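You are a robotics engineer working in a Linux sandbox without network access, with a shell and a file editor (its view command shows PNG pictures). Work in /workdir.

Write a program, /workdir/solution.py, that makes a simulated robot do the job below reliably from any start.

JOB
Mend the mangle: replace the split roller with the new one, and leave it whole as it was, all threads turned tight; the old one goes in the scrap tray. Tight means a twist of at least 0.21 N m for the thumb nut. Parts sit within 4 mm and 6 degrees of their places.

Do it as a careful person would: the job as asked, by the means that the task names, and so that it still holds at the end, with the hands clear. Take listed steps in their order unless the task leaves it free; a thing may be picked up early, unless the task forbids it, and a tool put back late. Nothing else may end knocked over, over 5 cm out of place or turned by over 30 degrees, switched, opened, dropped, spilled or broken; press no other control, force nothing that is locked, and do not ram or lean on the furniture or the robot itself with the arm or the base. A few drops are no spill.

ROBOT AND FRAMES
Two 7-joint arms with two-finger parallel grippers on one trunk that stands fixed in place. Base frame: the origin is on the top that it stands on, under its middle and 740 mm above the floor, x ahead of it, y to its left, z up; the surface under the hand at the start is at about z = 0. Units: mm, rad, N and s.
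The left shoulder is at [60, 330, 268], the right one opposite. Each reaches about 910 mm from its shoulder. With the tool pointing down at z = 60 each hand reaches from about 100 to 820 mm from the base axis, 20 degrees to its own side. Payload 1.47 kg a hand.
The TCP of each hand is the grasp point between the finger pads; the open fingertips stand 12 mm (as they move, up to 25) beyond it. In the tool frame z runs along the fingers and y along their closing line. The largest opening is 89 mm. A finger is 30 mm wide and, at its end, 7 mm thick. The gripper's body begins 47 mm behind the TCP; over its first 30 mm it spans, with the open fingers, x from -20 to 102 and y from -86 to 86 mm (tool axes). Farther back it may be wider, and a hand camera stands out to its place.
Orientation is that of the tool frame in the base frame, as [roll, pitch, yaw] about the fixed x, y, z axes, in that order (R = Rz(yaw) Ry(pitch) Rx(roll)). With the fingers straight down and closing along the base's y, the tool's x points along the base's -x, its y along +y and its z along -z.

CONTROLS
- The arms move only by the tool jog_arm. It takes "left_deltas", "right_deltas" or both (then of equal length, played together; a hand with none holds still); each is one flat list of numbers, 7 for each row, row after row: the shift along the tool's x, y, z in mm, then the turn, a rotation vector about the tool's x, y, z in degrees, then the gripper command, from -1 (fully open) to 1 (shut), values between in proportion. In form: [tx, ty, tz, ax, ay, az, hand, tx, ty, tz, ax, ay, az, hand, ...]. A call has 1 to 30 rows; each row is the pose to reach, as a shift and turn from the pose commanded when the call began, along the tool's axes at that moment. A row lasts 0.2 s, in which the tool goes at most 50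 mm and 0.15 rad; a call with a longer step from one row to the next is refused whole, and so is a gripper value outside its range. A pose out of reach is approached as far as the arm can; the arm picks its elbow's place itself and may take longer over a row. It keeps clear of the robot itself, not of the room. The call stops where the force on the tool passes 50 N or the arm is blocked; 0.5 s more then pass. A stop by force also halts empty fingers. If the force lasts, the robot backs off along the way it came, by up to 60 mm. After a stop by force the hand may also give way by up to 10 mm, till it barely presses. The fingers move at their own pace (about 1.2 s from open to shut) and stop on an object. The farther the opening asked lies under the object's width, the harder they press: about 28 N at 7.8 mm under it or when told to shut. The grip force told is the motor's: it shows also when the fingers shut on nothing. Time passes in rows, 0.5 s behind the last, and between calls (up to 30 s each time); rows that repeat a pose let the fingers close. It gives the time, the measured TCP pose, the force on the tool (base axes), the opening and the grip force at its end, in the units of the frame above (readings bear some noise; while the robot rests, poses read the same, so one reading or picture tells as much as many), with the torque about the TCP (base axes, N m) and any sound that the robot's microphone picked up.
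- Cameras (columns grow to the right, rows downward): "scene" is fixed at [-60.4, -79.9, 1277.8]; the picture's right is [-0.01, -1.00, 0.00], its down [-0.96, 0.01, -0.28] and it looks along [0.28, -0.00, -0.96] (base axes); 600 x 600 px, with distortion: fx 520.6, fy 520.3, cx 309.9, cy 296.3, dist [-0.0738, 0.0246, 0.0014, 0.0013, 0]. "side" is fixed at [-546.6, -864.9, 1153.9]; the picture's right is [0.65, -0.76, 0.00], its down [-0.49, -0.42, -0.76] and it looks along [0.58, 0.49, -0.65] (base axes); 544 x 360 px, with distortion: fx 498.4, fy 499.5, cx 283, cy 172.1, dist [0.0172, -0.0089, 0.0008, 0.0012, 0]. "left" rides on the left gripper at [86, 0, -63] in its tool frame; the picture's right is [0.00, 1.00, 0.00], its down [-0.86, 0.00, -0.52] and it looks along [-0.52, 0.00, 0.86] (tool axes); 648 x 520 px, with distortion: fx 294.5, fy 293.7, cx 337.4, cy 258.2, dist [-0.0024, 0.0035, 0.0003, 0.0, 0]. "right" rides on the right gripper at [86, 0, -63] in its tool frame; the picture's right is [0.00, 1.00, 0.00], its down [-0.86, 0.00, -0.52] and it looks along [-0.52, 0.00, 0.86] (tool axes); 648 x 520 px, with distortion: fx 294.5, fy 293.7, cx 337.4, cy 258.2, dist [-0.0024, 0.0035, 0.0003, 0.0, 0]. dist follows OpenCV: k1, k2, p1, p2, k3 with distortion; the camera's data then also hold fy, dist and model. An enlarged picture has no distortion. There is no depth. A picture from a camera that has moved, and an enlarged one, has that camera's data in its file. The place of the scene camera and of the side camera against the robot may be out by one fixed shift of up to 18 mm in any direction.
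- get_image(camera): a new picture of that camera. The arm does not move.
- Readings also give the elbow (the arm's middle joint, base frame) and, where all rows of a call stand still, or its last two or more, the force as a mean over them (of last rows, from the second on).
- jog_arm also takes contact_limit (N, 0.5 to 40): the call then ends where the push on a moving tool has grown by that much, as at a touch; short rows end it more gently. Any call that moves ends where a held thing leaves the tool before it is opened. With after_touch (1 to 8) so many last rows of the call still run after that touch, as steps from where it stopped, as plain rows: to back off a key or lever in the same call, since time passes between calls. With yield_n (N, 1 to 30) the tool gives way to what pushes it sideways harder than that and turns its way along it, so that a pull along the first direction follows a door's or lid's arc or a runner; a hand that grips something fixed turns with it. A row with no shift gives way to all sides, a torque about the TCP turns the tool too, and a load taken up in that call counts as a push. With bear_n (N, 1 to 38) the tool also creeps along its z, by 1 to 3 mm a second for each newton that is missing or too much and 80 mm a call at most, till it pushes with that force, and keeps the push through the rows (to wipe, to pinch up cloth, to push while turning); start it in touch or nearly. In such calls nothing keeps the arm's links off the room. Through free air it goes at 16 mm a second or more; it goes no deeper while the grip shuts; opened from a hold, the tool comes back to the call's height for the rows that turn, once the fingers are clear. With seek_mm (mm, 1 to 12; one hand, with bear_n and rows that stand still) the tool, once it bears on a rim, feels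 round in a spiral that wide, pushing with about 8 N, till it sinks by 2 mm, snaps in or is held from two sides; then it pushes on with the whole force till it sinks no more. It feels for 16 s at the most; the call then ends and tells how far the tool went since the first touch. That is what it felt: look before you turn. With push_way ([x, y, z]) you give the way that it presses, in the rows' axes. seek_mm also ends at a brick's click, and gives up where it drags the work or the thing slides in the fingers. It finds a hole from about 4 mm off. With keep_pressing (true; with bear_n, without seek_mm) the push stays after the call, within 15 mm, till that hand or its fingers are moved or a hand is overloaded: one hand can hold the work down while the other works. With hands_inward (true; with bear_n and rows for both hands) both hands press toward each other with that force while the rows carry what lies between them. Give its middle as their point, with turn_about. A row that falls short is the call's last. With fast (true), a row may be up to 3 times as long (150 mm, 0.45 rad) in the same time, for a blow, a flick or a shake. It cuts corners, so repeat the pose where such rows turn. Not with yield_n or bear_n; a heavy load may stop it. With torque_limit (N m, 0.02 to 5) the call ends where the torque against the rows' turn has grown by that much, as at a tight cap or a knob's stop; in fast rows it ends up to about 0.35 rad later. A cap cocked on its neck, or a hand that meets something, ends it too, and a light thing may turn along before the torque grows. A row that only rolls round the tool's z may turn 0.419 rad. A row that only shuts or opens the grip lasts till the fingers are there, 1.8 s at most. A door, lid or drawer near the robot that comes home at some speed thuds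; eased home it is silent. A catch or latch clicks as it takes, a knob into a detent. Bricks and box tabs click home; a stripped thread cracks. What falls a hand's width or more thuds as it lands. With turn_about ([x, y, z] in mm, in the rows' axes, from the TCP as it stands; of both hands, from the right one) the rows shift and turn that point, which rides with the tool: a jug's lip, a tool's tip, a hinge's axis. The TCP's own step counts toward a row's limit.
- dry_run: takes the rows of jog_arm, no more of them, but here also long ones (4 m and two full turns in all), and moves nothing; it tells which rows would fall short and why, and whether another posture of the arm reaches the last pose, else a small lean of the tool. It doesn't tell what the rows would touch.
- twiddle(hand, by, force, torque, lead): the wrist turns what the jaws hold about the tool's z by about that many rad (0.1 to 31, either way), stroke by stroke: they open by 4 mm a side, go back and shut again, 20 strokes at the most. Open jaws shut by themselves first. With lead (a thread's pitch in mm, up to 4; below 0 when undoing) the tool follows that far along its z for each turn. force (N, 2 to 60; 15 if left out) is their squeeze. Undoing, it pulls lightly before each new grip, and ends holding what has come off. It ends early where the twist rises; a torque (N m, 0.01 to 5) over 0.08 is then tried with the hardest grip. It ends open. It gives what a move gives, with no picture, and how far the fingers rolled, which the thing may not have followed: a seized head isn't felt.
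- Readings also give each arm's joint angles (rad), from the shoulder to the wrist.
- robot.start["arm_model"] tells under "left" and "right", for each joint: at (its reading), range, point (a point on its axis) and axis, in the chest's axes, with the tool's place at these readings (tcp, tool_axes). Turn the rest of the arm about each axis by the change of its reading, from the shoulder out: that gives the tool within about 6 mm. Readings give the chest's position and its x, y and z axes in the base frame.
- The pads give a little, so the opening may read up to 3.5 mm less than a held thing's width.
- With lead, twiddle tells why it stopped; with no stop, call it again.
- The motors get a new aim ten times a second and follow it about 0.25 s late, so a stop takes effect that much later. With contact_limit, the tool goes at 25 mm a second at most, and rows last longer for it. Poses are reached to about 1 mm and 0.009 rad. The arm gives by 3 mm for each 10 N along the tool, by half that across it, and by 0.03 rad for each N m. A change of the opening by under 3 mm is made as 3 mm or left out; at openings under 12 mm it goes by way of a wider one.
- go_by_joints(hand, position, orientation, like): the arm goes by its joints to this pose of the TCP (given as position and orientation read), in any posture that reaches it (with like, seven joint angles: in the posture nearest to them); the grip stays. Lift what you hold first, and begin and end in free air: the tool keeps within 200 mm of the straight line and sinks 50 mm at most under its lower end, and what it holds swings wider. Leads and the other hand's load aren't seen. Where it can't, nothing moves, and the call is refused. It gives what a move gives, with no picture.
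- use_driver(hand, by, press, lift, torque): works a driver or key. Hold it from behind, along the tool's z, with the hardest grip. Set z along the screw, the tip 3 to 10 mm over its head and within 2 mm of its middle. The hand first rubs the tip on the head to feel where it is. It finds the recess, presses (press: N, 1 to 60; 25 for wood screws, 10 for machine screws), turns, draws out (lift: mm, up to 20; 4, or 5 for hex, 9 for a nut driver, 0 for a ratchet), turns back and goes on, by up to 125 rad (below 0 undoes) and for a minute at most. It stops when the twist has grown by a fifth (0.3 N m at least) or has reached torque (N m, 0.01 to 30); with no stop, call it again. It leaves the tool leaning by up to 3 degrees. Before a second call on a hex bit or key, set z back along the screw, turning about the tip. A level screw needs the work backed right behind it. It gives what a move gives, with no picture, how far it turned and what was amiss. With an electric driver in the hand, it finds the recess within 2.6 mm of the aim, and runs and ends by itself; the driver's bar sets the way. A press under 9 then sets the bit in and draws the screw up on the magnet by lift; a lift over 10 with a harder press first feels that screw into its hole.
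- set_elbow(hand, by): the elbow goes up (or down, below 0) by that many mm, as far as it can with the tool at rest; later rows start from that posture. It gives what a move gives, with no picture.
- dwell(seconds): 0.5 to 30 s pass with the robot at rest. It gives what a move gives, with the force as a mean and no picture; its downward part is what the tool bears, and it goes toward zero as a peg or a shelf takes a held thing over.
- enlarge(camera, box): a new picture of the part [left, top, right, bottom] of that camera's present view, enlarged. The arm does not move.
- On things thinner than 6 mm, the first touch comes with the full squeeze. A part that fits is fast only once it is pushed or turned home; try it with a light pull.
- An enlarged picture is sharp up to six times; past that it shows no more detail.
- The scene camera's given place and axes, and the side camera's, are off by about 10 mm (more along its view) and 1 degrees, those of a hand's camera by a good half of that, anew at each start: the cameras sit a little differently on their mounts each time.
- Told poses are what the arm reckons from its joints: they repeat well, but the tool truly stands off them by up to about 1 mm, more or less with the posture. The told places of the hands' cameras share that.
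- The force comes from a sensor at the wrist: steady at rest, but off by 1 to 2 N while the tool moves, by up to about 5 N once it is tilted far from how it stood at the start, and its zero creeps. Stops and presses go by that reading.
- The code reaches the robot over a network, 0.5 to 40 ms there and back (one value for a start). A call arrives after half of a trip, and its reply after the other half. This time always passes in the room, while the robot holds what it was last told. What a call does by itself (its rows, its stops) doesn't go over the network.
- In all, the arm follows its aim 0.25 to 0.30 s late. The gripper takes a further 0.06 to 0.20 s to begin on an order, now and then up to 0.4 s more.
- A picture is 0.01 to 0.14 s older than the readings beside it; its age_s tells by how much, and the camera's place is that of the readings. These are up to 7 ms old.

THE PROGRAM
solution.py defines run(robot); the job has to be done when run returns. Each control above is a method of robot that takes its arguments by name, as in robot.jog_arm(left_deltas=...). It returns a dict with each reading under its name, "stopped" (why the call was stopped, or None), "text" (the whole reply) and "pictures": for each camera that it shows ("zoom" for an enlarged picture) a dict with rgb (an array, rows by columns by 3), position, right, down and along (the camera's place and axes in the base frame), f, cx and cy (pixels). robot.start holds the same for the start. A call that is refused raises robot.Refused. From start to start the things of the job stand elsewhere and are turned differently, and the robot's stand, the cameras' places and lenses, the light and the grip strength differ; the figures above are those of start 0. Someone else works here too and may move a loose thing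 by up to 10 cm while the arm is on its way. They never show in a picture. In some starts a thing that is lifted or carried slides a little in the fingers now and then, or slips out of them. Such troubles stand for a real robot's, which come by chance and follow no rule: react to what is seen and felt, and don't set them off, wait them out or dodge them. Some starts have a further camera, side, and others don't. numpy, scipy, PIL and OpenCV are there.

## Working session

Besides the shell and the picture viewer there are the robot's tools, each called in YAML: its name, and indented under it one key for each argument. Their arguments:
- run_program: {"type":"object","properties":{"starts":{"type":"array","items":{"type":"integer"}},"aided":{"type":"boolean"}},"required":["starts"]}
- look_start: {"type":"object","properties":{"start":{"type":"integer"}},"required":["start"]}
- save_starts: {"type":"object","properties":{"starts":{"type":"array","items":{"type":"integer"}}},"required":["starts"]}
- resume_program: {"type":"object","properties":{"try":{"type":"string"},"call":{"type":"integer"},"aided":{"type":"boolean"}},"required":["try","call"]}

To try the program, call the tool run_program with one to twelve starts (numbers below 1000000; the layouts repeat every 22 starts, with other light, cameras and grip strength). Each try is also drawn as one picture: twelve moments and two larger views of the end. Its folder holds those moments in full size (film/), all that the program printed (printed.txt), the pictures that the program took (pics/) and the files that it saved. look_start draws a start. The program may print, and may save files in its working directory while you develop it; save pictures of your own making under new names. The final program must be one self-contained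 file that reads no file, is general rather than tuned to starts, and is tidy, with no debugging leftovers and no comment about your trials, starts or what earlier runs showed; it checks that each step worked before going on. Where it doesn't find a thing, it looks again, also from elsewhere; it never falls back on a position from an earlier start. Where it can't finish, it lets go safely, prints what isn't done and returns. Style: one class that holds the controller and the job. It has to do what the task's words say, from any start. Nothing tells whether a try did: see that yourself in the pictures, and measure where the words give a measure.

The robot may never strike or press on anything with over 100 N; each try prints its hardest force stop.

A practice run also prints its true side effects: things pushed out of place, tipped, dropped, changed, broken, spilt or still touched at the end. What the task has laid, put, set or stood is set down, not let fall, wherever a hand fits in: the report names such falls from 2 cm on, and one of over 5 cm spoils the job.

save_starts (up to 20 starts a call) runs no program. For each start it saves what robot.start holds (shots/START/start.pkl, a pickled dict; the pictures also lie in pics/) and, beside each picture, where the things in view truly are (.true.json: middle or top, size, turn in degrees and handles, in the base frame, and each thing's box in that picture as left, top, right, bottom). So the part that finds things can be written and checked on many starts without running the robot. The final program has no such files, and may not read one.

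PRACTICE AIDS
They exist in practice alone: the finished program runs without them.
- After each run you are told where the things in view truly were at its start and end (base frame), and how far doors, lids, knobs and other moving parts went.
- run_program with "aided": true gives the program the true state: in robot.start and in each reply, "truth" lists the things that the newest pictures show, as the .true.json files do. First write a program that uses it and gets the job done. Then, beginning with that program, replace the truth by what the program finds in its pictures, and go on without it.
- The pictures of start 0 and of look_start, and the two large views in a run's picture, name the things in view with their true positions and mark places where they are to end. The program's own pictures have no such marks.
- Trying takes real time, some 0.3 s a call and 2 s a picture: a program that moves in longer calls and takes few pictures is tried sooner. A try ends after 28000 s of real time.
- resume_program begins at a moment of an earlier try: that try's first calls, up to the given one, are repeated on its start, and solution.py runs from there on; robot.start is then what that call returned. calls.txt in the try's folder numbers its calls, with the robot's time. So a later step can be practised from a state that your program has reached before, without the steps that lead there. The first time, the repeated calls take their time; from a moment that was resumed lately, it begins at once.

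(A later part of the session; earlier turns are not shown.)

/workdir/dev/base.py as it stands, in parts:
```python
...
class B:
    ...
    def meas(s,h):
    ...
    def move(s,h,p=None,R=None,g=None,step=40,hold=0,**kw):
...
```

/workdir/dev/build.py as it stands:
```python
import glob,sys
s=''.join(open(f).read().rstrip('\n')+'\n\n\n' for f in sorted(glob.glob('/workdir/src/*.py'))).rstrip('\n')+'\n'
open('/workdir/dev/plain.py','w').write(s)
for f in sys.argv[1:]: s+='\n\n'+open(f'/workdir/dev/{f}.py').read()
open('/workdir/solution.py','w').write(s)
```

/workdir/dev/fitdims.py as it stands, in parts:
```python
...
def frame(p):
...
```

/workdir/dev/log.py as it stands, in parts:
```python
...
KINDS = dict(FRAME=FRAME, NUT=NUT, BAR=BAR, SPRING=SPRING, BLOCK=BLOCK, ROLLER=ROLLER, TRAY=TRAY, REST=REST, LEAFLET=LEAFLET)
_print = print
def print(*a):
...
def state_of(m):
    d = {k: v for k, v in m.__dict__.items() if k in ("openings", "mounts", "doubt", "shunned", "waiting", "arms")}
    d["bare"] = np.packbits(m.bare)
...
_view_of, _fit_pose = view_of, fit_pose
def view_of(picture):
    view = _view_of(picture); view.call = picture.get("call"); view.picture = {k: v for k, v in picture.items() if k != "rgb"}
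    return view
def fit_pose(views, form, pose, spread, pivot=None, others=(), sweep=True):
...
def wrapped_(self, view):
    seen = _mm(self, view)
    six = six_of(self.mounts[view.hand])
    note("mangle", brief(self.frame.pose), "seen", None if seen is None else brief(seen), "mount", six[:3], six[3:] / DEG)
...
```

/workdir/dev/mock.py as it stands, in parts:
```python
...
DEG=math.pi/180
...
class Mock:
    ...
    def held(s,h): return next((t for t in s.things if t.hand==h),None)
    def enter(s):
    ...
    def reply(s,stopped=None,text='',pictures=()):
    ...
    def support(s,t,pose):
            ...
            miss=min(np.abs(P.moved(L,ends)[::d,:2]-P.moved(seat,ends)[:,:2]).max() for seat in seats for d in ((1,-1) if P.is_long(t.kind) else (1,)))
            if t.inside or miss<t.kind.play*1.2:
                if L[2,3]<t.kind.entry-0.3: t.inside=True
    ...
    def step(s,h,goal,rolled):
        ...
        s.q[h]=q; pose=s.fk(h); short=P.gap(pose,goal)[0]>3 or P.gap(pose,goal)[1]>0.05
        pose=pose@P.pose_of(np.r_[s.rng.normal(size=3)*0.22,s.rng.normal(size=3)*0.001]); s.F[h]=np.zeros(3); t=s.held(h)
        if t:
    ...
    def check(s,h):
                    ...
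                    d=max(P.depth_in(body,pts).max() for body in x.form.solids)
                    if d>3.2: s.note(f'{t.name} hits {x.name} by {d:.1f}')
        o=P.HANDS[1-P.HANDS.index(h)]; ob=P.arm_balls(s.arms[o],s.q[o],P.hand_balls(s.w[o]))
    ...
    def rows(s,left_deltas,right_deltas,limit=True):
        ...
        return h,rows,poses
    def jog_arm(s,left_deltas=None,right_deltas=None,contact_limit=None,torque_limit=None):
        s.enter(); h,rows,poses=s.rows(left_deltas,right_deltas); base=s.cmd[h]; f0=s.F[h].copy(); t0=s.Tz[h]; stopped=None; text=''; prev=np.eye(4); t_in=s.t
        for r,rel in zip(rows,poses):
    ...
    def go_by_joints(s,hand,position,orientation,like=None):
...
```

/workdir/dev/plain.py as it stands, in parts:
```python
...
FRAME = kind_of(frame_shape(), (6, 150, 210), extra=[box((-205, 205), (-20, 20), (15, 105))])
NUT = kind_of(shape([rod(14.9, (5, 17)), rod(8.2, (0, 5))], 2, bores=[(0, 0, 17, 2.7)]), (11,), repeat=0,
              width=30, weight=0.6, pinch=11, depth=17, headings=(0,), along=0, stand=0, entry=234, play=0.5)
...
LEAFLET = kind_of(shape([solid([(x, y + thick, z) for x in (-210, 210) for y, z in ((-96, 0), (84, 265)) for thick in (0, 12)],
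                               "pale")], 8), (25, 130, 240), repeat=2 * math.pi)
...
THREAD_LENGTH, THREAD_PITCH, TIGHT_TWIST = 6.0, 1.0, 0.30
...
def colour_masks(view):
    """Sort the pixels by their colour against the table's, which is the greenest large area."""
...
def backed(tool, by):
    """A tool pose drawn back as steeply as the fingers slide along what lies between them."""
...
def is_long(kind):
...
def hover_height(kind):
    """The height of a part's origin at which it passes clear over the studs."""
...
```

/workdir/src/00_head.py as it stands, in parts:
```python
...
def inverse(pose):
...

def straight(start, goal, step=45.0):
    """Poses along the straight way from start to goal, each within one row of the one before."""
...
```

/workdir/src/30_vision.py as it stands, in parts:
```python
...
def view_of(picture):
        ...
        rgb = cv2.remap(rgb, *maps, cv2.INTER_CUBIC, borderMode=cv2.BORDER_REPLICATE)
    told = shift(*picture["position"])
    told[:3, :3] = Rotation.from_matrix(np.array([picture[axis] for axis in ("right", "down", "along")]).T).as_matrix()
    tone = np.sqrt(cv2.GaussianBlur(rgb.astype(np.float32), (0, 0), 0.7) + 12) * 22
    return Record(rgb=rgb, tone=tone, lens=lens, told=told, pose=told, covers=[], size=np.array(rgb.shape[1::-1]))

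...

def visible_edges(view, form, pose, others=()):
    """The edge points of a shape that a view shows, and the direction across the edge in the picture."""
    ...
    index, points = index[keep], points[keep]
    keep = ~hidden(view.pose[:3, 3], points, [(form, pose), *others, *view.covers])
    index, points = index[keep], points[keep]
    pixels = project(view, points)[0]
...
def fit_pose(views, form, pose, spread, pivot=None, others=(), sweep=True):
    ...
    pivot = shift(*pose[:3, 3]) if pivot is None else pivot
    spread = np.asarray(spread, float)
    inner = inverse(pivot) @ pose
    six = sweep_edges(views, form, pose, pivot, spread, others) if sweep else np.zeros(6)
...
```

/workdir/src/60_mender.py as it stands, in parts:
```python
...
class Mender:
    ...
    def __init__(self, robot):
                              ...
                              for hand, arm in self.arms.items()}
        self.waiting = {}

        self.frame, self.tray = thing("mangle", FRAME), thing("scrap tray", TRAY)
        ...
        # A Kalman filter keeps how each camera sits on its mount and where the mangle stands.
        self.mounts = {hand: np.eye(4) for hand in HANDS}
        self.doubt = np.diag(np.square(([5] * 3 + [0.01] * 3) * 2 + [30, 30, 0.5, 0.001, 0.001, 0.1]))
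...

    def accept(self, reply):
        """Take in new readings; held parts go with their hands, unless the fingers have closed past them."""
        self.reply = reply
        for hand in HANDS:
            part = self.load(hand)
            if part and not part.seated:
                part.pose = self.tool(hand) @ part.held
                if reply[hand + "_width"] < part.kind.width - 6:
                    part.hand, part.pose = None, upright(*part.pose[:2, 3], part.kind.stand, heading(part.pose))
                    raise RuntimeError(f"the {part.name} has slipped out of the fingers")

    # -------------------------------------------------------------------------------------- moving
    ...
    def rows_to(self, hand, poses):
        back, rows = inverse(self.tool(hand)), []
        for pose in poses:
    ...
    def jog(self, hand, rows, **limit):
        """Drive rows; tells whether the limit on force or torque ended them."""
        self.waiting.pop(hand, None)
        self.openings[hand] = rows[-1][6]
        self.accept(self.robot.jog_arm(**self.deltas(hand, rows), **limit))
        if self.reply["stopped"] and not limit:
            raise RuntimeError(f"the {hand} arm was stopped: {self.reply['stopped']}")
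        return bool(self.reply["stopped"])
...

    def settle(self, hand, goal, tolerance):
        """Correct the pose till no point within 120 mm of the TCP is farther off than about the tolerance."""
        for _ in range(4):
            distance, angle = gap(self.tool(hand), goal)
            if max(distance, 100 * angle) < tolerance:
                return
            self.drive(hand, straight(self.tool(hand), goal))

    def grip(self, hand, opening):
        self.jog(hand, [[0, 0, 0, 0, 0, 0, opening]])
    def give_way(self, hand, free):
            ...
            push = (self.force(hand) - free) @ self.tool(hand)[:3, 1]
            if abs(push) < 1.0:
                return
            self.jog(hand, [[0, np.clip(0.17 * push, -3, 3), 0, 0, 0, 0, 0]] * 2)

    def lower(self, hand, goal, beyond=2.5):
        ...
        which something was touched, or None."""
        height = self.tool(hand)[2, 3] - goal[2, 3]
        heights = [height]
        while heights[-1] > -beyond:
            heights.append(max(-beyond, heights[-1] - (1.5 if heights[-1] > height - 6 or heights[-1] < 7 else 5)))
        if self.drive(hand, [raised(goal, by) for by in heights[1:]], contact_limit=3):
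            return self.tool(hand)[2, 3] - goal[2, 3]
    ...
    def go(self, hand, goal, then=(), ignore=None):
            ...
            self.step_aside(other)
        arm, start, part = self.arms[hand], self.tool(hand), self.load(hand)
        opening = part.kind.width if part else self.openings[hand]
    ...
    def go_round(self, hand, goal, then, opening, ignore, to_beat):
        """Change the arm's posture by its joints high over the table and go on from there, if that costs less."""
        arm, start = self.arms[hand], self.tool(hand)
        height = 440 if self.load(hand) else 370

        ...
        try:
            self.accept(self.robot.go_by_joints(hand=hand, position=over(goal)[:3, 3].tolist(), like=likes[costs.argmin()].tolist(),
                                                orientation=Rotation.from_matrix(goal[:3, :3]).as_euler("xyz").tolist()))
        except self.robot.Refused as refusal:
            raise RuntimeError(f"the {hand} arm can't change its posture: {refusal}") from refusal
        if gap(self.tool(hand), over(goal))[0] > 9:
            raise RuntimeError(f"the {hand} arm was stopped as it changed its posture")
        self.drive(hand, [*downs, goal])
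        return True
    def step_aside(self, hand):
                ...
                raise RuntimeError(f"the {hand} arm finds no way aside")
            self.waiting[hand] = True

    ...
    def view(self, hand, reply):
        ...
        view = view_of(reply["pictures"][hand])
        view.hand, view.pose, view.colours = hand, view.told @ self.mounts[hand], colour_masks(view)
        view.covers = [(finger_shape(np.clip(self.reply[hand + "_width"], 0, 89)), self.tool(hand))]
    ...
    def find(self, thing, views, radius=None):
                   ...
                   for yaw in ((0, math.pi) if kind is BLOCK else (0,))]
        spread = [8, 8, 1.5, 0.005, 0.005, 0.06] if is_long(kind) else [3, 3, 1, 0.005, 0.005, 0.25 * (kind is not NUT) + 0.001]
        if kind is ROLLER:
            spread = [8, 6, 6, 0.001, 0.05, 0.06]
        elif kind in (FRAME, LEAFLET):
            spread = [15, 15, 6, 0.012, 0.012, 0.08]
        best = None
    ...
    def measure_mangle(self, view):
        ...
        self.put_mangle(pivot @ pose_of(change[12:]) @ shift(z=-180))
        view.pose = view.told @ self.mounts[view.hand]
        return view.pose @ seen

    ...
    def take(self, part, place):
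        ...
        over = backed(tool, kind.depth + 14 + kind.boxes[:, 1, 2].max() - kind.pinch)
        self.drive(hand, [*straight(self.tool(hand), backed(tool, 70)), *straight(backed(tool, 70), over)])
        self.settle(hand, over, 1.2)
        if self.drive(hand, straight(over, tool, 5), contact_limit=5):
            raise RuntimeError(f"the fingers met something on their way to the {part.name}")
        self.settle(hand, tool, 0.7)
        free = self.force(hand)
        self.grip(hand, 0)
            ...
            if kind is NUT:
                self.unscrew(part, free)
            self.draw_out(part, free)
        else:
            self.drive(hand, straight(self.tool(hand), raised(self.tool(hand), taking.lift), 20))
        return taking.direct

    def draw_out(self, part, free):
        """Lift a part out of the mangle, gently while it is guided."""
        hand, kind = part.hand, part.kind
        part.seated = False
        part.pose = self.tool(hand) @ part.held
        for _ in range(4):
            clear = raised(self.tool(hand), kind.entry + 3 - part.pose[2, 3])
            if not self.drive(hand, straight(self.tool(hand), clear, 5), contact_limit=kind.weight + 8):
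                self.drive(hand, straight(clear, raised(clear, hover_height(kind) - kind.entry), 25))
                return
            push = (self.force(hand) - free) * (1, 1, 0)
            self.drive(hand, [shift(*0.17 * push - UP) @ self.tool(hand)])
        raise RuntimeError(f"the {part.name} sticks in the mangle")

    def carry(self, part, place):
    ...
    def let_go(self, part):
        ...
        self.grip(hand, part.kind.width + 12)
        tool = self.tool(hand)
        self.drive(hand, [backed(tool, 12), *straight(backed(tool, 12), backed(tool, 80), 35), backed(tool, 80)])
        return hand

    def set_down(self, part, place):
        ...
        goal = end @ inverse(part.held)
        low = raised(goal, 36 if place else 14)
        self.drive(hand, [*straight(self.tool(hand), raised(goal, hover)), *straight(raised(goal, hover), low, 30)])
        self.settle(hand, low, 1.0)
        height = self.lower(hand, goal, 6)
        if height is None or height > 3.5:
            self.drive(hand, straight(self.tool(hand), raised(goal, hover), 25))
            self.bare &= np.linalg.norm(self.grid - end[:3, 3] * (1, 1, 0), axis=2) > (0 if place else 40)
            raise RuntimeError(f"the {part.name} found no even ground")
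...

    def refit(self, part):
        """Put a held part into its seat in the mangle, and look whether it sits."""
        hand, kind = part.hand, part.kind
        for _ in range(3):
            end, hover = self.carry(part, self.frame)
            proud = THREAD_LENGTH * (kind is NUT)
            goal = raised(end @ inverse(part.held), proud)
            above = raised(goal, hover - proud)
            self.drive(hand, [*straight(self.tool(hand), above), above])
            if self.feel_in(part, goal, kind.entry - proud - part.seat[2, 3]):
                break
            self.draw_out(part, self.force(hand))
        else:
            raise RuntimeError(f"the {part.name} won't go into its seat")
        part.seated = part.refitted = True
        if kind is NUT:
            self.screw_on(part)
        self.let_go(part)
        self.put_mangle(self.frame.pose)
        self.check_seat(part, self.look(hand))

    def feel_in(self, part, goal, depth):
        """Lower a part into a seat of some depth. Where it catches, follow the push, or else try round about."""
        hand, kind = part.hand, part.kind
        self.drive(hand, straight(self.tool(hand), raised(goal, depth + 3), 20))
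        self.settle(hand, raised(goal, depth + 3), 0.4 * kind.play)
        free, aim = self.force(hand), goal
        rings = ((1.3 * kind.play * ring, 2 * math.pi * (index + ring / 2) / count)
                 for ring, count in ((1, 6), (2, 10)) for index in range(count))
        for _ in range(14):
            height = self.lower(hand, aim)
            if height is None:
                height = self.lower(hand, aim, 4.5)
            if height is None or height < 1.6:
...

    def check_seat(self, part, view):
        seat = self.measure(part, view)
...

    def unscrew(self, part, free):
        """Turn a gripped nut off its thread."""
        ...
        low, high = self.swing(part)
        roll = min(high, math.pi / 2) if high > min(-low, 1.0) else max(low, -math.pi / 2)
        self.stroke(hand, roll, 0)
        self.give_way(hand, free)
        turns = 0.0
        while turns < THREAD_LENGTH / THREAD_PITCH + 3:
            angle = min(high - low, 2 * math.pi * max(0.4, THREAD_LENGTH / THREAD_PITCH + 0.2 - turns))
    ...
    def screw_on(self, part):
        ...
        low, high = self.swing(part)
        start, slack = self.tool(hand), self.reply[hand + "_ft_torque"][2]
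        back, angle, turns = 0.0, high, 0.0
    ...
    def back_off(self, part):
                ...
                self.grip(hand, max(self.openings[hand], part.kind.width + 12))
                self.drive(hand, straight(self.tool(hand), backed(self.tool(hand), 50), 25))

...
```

```bash
cd /workdir; python3 - <<'E'
def sub(p,pairs):
    s=open(p).read()
    for a,b in pairs:
        assert s.count(a)==1,(s.count(a),a)
        s=s.replace(a,b)
    open(p,'w').write(s)
sub('src/30_vision.py',[
('''def view_of(picture):
    """A picture without distortion, with its camera's told pose."""
''','''def camera_of(picture):
    """The told pose of a picture's camera."""
    pose = shift(*picture["position"])
    pose[:3, :3] = Rotation.from_matrix(np.array([picture[axis] for axis in ("right", "down", "along")]).T).as_matrix()
    return pose


def view_of(picture):
    """A picture without distortion."""
'''),
('''    told = shift(*picture["position"])
    told[:3, :3] = Rotation.from_matrix(np.array([picture[axis] for axis in ("right", "down", "along")]).T).as_matrix()
    tone''','''    tone'''),
("told=told, pose=told, covers=[], size","size"),
('''    keep = ~hidden(view.pose[:3, 3], points, [(form, pose), *others, *view.covers])
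''','''    keep = ~hidden(view.pose[:3, 3], points, [(form, pose), *others, *view.covers]) & ~behind_robot(view, points)
'''),
('''def visible_edges(''','''def behind_robot(view, points):
    rays, centres = points - view.pose[:3, 3], view.balls.centres - view.pose[:3, 3]
    lengths = np.linalg.norm(rays, axis=1, keepdims=True)
    along = np.clip(rays @ centres.T / lengths, 0, lengths)
    return ((centres ** 2).sum(1) - 2 * along * (rays @ centres.T) / lengths + along ** 2 < view.balls.radii ** 2).any(1)


def visible_edges('''),
('''    spread = np.asarray(spread, float)
''','''    spread = np.asarray(spread, float) + 1e-6
'''),
])
sub('src/00_head.py',[
('''def straight(''','''def between(start, goal, share, turn_share):
    six = six_of(inverse(start) @ goal)
    return start @ pose_of(np.r_[six[:3] * share, six[3:] * turn_share])


def straight('''),
])
sub('src/60_mender.py',[
('''        self.waiting = {}
''','''        self.aims = {hand: self.tool(hand) for hand in HANDS}
        self.waiting = set()
'''),
("self.mounts = {hand: np.eye(4) for hand in HANDS}","self.mounts = {hand: inverse(self.tool(hand)) @ camera_of(self.reply[\"pictures\"][hand]) for hand in HANDS}"),
("back, rows = inverse(self.tool(hand)), []","back, rows = inverse(self.aims[hand]), []"),
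('''        """Drive rows; tells whether the limit on force or torque ended them."""
        self.waiting.pop(hand, None)
        self.openings[hand] = rows[-1][6]
        self.accept(self.robot.jog_arm(**self.deltas(hand, rows), **limit))
        if self.reply["stopped"] and not limit:
''','''        """Drive rows; tells whether the limit on force or torque ended them. Rows count from the pose last commanded,
        round which the readings scatter, so that pose is reckoned from the rows and only drawn towards the readings."""
        self.waiting.discard(hand)
        self.openings[hand] = rows[-1][6]
        self.reply = self.robot.jog_arm(**self.deltas(hand, rows), **limit)
        reckoned, tool = self.aims[hand] @ pose_of(rows[-1][:6]), self.tool(hand)
        distance, angle = gap(reckoned, tool)
        lost = self.reply["stopped"] or distance > 4 or angle > 0.03
        self.aims[hand] = tool if lost else between(reckoned, tool, min(0.7, 0.25 + np.linalg.norm(rows[-1][:3]) / 500), 0.2)
        self.check_load(hand)
        if self.reply["stopped"] and not limit:
'''),
('''    def accept(self, reply):
        """Take in new readings; held parts go with their hands, unless the fingers have closed past them."""
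        self.reply = reply
        for hand in HANDS:
            part = self.load(hand)
            if part and not part.seated:
                part.pose = self.tool(hand) @ part.held
                if reply[hand + "_width"] < part.kind.width - 6:
                    part.hand, part.pose = None, upright(*part.pose[:2, 3], part.kind.stand, heading(part.pose))
                    raise RuntimeError(f"the {part.name} has slipped out of the fingers")
''','''    def check_load(self, hand):
        """A held part goes with its hand, unless the fingers have closed past it."""
        part = self.load(hand)
        if part and not part.seated:
            part.pose = self.tool(hand) @ part.held
            if self.reply[hand + "_width"] < part.kind.width - 6:
                part.hand, part.pose = None, upright(*part.pose[:2, 3], part.kind.stand, heading(part.pose))
                raise RuntimeError(f"the {part.name} has slipped out of the fingers")
'''),
('''    def settle(self, hand, goal, tolerance):
        """Correct the pose till no point within 120 mm of the TCP is farther off than about the tolerance."""
        for _ in range(4):
            distance, angle = gap(self.tool(hand), goal)
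            if max(distance, 100 * angle) < tolerance:
                return
            self.drive(hand, straight(self.tool(hand), goal))

''','''    def move(self, hand, *goals, step=45.0, **limit):
        """Drive straight from pose to pose."""
        return self.drive(hand, [pose for a, b in zip((self.aims[hand], *goals), goals) for pose in straight(a, b, step)], **limit)

    def rise(self, hand, by, **how):
        return self.move(hand, raised(self.aims[hand], by), **how)

'''),
('''            if abs(push) < 1.0:
                return
            self.jog(hand, [[0, np.clip(0.17 * push, -3, 3), 0, 0, 0, 0, 0]] * 2)
''','''            if abs(push) < 2.5:
                return
            self.jog(hand, [[0, np.clip(0.2 * push, -3, 3), 0, 0, 0, 0, 0]] * 2)
'''),
('''        height = self.tool(hand)[2, 3] - goal[2, 3]
        heights = [height]
        while heights[-1] > -beyond:
            heights.append(max(-beyond, heights[-1] - (1.5 if heights[-1] > height - 6 or heights[-1] < 7 else 5)))
''','''        height = self.aims[hand][2, 3] - goal[2, 3]
        heights = [height]
        while heights[-1] > -beyond:
            heights.append(max(-beyond, heights[-1] - (1.5 if heights[-1] > height - 6 or heights[-1] < 6 else 3.5)))
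'''),
("arm, start, part = self.arms[hand], self.tool(hand), self.load(hand)","arm, start, part = self.arms[hand], self.aims[hand], self.load(hand)"),
("        arm, start = self.arms[hand], self.tool(hand)\n        height = 440","        arm, start = self.arms[hand], self.aims[hand]\n        height = 440"),
('''            self.accept(self.robot.go_by_joints(hand=hand, position=over(goal)[:3, 3].tolist(), like=likes[costs.argmin()].tolist(),
                                                orientation=Rotation.from_matrix(goal[:3, :3]).as_euler("xyz").tolist()))
        except self.robot.Refused as refusal:
            raise RuntimeError(f"the {hand} arm can't change its posture: {refusal}") from refusal
        if gap(self.tool(hand), over(goal))[0] > 9:
            raise RuntimeError(f"the {hand} arm was stopped as it changed its posture")
''','''            self.reply = self.robot.go_by_joints(hand=hand, position=over(goal)[:3, 3].tolist(), like=likes[costs.argmin()].tolist(),
                                                 orientation=Rotation.from_matrix(goal[:3, :3]).as_euler("xyz").tolist())
        except self.robot.Refused as refusal:
            raise RuntimeError(f"the {hand} arm can't change its posture: {refusal}") from refusal
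        self.aims[hand] = self.tool(hand)
        self.check_load(hand)
        if gap(self.tool(hand), over(goal))[0] > 9:
            raise RuntimeError(f"the {hand} arm was stopped as it changed its posture")
'''),
("            self.waiting[hand] = True","            self.waiting.add(hand)"),
("view.hand, view.pose, view.colours = hand, view.told @ self.mounts[hand], colour_masks(view)","view.hand, view.tool, view.colours = hand, self.tool(hand), colour_masks(view)\n        view.pose = view.tool @ self.mounts[hand]"),
("        view.pose = view.told @ self.mounts[view.hand]\n        return view.pose @ seen","        view.pose = view.tool @ self.mounts[view.hand]\n        return view.pose @ seen"),
("            view.pose = view.told @ self.mounts[view.hand]","            view.pose = view.tool @ self.mounts[view.hand]"),
('''        spread = [8, 8, 1.5, 0.005, 0.005, 0.06] if is_long(kind) else [3, 3, 1, 0.005, 0.005, 0.25 * (kind is not NUT) + 0.001]
''','''        spread = [8, 8, 0, 0, 0, 0.06] if is_long(kind) else [3, 3, 0, 0, 0, 0.25 * (kind is not NUT)]
'''),
("        elif kind in (FRAME, LEAFLET):\n            spread = [15, 15, 6, 0.012, 0.012, 0.08]","        elif kind is FRAME or kind is LEAFLET:\n            spread = [15, 15, 6, 0.012, 0.012, 0.08]"),
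('''        self.drive(hand, [*straight(self.tool(hand), backed(tool, 70)), *straight(backed(tool, 70), over)])
        self.settle(hand, over, 1.2)
        if self.drive(hand, straight(over, tool, 5), contact_limit=5):
            raise RuntimeError(f"the fingers met something on their way to the {part.name}")
        self.settle(hand, tool, 0.7)
''','''        self.move(hand, backed(tool, 70), over)
        if self.move(hand, tool, step=5, contact_limit=5):
            raise RuntimeError(f"the fingers met something on their way to the {part.name}")
'''),
('''                self.unscrew(part, free)
            self.draw_out(part, free)
        else:
            self.drive(hand, straight(self.tool(hand), raised(self.tool(hand), taking.lift), 20))
''','''                self.unscrew(part)
            self.draw_out(part)
        else:
            self.rise(hand, taking.lift, step=20)
'''),
('''    def draw_out(self, part, free):
        """Lift a part out of the mangle, gently while it is guided."""
        hand, kind = part.hand, part.kind
        part.seated = False
        part.pose = self.tool(hand) @ part.held
        for _ in range(4):
            clear = raised(self.tool(hand), kind.entry + 3 - part.pose[2, 3])
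            if not self.drive(hand, straight(self.tool(hand), clear, 5), contact_limit=kind.weight + 8):
                self.drive(hand, straight(clear, raised(clear, hover_height(kind) - kind.entry), 25))
                return
            push = (self.force(hand) - free) * (1, 1, 0)
            self.drive(hand, [shift(*0.17 * push - UP) @ self.tool(hand)])
        raise RuntimeError(f"the {part.name} sticks in the mangle")
''','''    def draw_out(self, part):
        """Lift a part out of the mangle, gently while it is guided."""
        hand, kind = part.hand, part.kind
        part.seated = False
        self.check_load(hand)
        for _ in range(4):
            if not self.rise(hand, max(1, kind.entry + 5 - part.pose[2, 3]), step=5, contact_limit=kind.weight + 8):
                self.rise(hand, hover_height(kind) - part.pose[2, 3], step=25)
                return
            self.move(hand, shift(*np.clip(0.17 * self.force(hand)[:2], -1.5, 1.5), -1) @ self.aims[hand])
        raise RuntimeError(f"the {part.name} sticks in the mangle")
'''),
('''        tool = self.tool(hand)
        self.drive(hand, [backed(tool, 12), *straight(backed(tool, 12), backed(tool, 80), 35), backed(tool, 80)])
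        return hand
''','''        self.move(hand, backed(self.aims[hand], 12), backed(self.aims[hand], 80), step=35)
'''),
('''        low = raised(goal, 36 if place else 14)
        self.drive(hand, [*straight(self.tool(hand), raised(goal, hover)), *straight(raised(goal, hover), low, 30)])
        self.settle(hand, low, 1.0)
        height = self.lower(hand, goal, 6)
        if height is None or height > 3.5:
            self.drive(hand, straight(self.tool(hand), raised(goal, hover), 25))
''','''        self.move(hand, raised(goal, hover), raised(goal, 36 if place else 12), step=30)
        height = self.lower(hand, goal, 6)
        if height is None or height > 3.5:
            self.move(hand, raised(goal, hover), step=25)
'''),
])
s=open('src/60_mender.py').read()
a=s.index('    def refit(self, part):'); b=s.index('    def check_seat(')
s=s[:a]+'''    def refit(self, part):
        """Put a held part into its seat in the mangle, and look whether it sits. Where it catches, try beside."""
        hand, kind = part.hand, part.kind
        for attempt, (x, y) in enumerate(((0, 0), (0, 0), (1, 0), (-1, 0), (0, 1), (0, -1), (0, 0), (1.5, 1), (-1.5, -1))):
            if attempt % 5 == 1 or attempt == 0:
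                end = self.carry(part, self.frame)[0]
            else:
                self.measure_load(part, self.look(hand))
            if self.feel_in(part, end @ shift(x * kind.play, y * kind.play) @ inverse(part.held)):
                break
            self.draw_out(part)
        else:
            raise RuntimeError(f"the {part.name} won't go into its seat")
        part.seated = part.refitted = True
        if kind is NUT:
            self.screw_on(part)
        self.let_go(part)
        self.put_mangle(self.frame.pose)
        self.check_seat(part, self.look(hand))

    def feel_in(self, part, goal):
        """Lower a part into its seat, or a nut onto the start of its thread. Tells whether it got there."""
        hand, kind = part.hand, part.kind
        depth, proud = kind.entry - part.seat[2, 3], THREAD_LENGTH * (kind is NUT)
        self.move(hand, raised(goal, hover_height(kind) - part.seat[2, 3]))
        self.move(hand, raised(goal, depth + 3), step=15)
        height = self.lower(hand, raised(goal, proud), 3.5)
        if kind is NUT and height is not None and height > 2:
            self.jog(hand, [[0] * 7], bear_n=6, seek_mm=3)
            height = self.tool(hand)[2, 3] - goal[2, 3] - proud
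        return height is not None and height < 2

'''+s[b:]
s=s.replace("def unscrew(self, part, free):","def unscrew(self, part):")
s=s.replace('''        roll = min(high, math.pi / 2) if high > min(-low, 1.0) else max(low, -math.pi / 2)
        self.stroke(hand, roll, 0)
        self.give_way(hand, free)
        turns = 0.0
''','''        roll = turns = 0.0
''')
s=s.replace('''        start, slack = self.tool(hand), self.reply[hand + "_ft_torque"][2]''','''        slack = self.reply[hand + "_ft_torque"][2]''')
s=s.replace('''                self.drive(hand, straight(self.tool(hand), backed(self.tool(hand), 50), 25))''','''                self.move(hand, backed(self.aims[hand], 50), step=25)''')
open('src/60_mender.py','w').write(s)
sub('dev/log.py',[('"shunned", "waiting", "arms")','"shunned", "waiting", "arms", "aims")'),
('six = six_of(self.mounts[view.hand])','six = six_of(inverse(CAM) @ self.mounts[view.hand])'),
('_print = print','CAM = shift(86.25, 0, -63.2) @ turn(z=math.pi / 2) @ turn(x=-31.12 * DEG)\n_print = print')])
sub('dev/mock.py',[("miss<t.kind.play*1.2","miss<{id(P.BAR):1.4,id(P.NUT):0.6}.get(id(t.kind),t.kind.play*1.2)"),
("contact_limit=None,torque_limit=None):\n        s.enter();","contact_limit=None,torque_limit=None,bear_n=None,seek_mm=None):\n        s.enter()\n        if seek_mm:\n            h='left' if left_deltas else 'right'; t=s.held(h); seat=min((s.M@x.seat for x in s.things if x.kind is P.NUT),key=lambda x:P.gap(x,t.pose)[0])\n            s.cmd[h]=P.shift(*seat[:3,3]+(0,0,5)-t.pose[:3,3])@s.meas[h]; t.inside=True; s.step(h,s.cmd[h],0); s.cmd[h]=s.meas[h]; s.t+=5; return s.reply('sank')\n        pass;"),
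("if d>3.2: s.note","if d>3.2+3*(x.name=='rest'): s.note"),
("s.rng.normal(size=3)*0.22,s.rng.normal(size=3)*0.001","s.rng.normal(size=3)*0.3,s.rng.normal(size=3)*(0.003,0.003,0.002)"),
])
E
grep -n "settle\|accept\|told" src/*.py; python3 dev/build.py; export OMP_NUM_THREADS=1 OPENBLAS_NUM_THREADS=1; (python3 dev/mock.py 0 5 6 7 > /tmp/a.txt 2>&1 &  python3 dev/mock.py 12 16 21 10 > /tmp/b.txt 2>&1; wait); cat /tmp/a.txt /tmp/b.txt
```

```text
src/30_vision.py:4:    """The told pose of a picture's camera."""
== start 0: bad [] notes 0 sim 582 cpu 11 calls 282 pics 46 real 23
== start 5: bad [] notes 0 sim 551 cpu 12 calls 270 pics 46 real 25
   !! call 148 t 303 right link 6 hits new by 8.0
    148 Trying again: the fingers missed the new roller.
    156 Trying again: the fingers missed the new roller.
   !! call 158 t 315 right link 6 hits new by 1.7
== start 6: bad [] notes 2 sim 564 cpu 15 calls 289 pics 48 real 28
== start 7: bad [] notes 0 sim 562 cpu 11 calls 276 pics 47 real 24
   !! call 153 t 323 left link 6 hits new by 1.5
   !! call 153 t 323 left link 6 hits new by 2.0
    224 Trying again: no hand gets to the second thumb nut.
    226 Trying again: no hand gets to the second thumb nut.
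    228 Trying again: no hand gets to the second thumb nut.
    230 Trying again: no hand gets to the second thumb nut.
   !! call 231 t 441 left fell short
    232 Stopped: the left arm fell short of its way. Not done: put back the second thumb nut, put back the first thumb nut.
== start 12: bad ['first thumb nut', 'second thumb nut'] notes 3 sim 448 cpu 12 calls 233 pics 40 real 20
    140 Trying again: no hand gets to the new roller.
    142 Trying again: no hand gets to the new roller.
    144 Trying again: no hand gets to the new roller.
    146 Trying again: no hand gets to the new roller.
    148 Trying again: no hand gets to the new roller.
    150 Trying again: no hand gets to the new roller.
    152 Trying again: no hand gets to the new roller.
    154 Stopped: the new roller couldn't be brought to its place. Not done: put in the new roller, put back the second bearing block, put back the first bearing block, put back the leaf spring, put back the top bar, put back the second thumb nut, put back the first thumb nut.
== start 16: bad ['first thumb nut', 'second thumb nut', 'top bar', 'leaf spring', 'first bearing block', 'second bearing block', 'new'] notes 0 sim 313 cpu 14 calls 155 pics 25 real 18
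== start 21: bad [] notes 0 sim 572 cpu 11 calls 276 pics 46 real 24
   !! call 161 t 334 right link 6 hits rest by 3.0
== start 10: bad [] notes 1 sim 590 cpu 12 calls 289 pics 46 real 25
```

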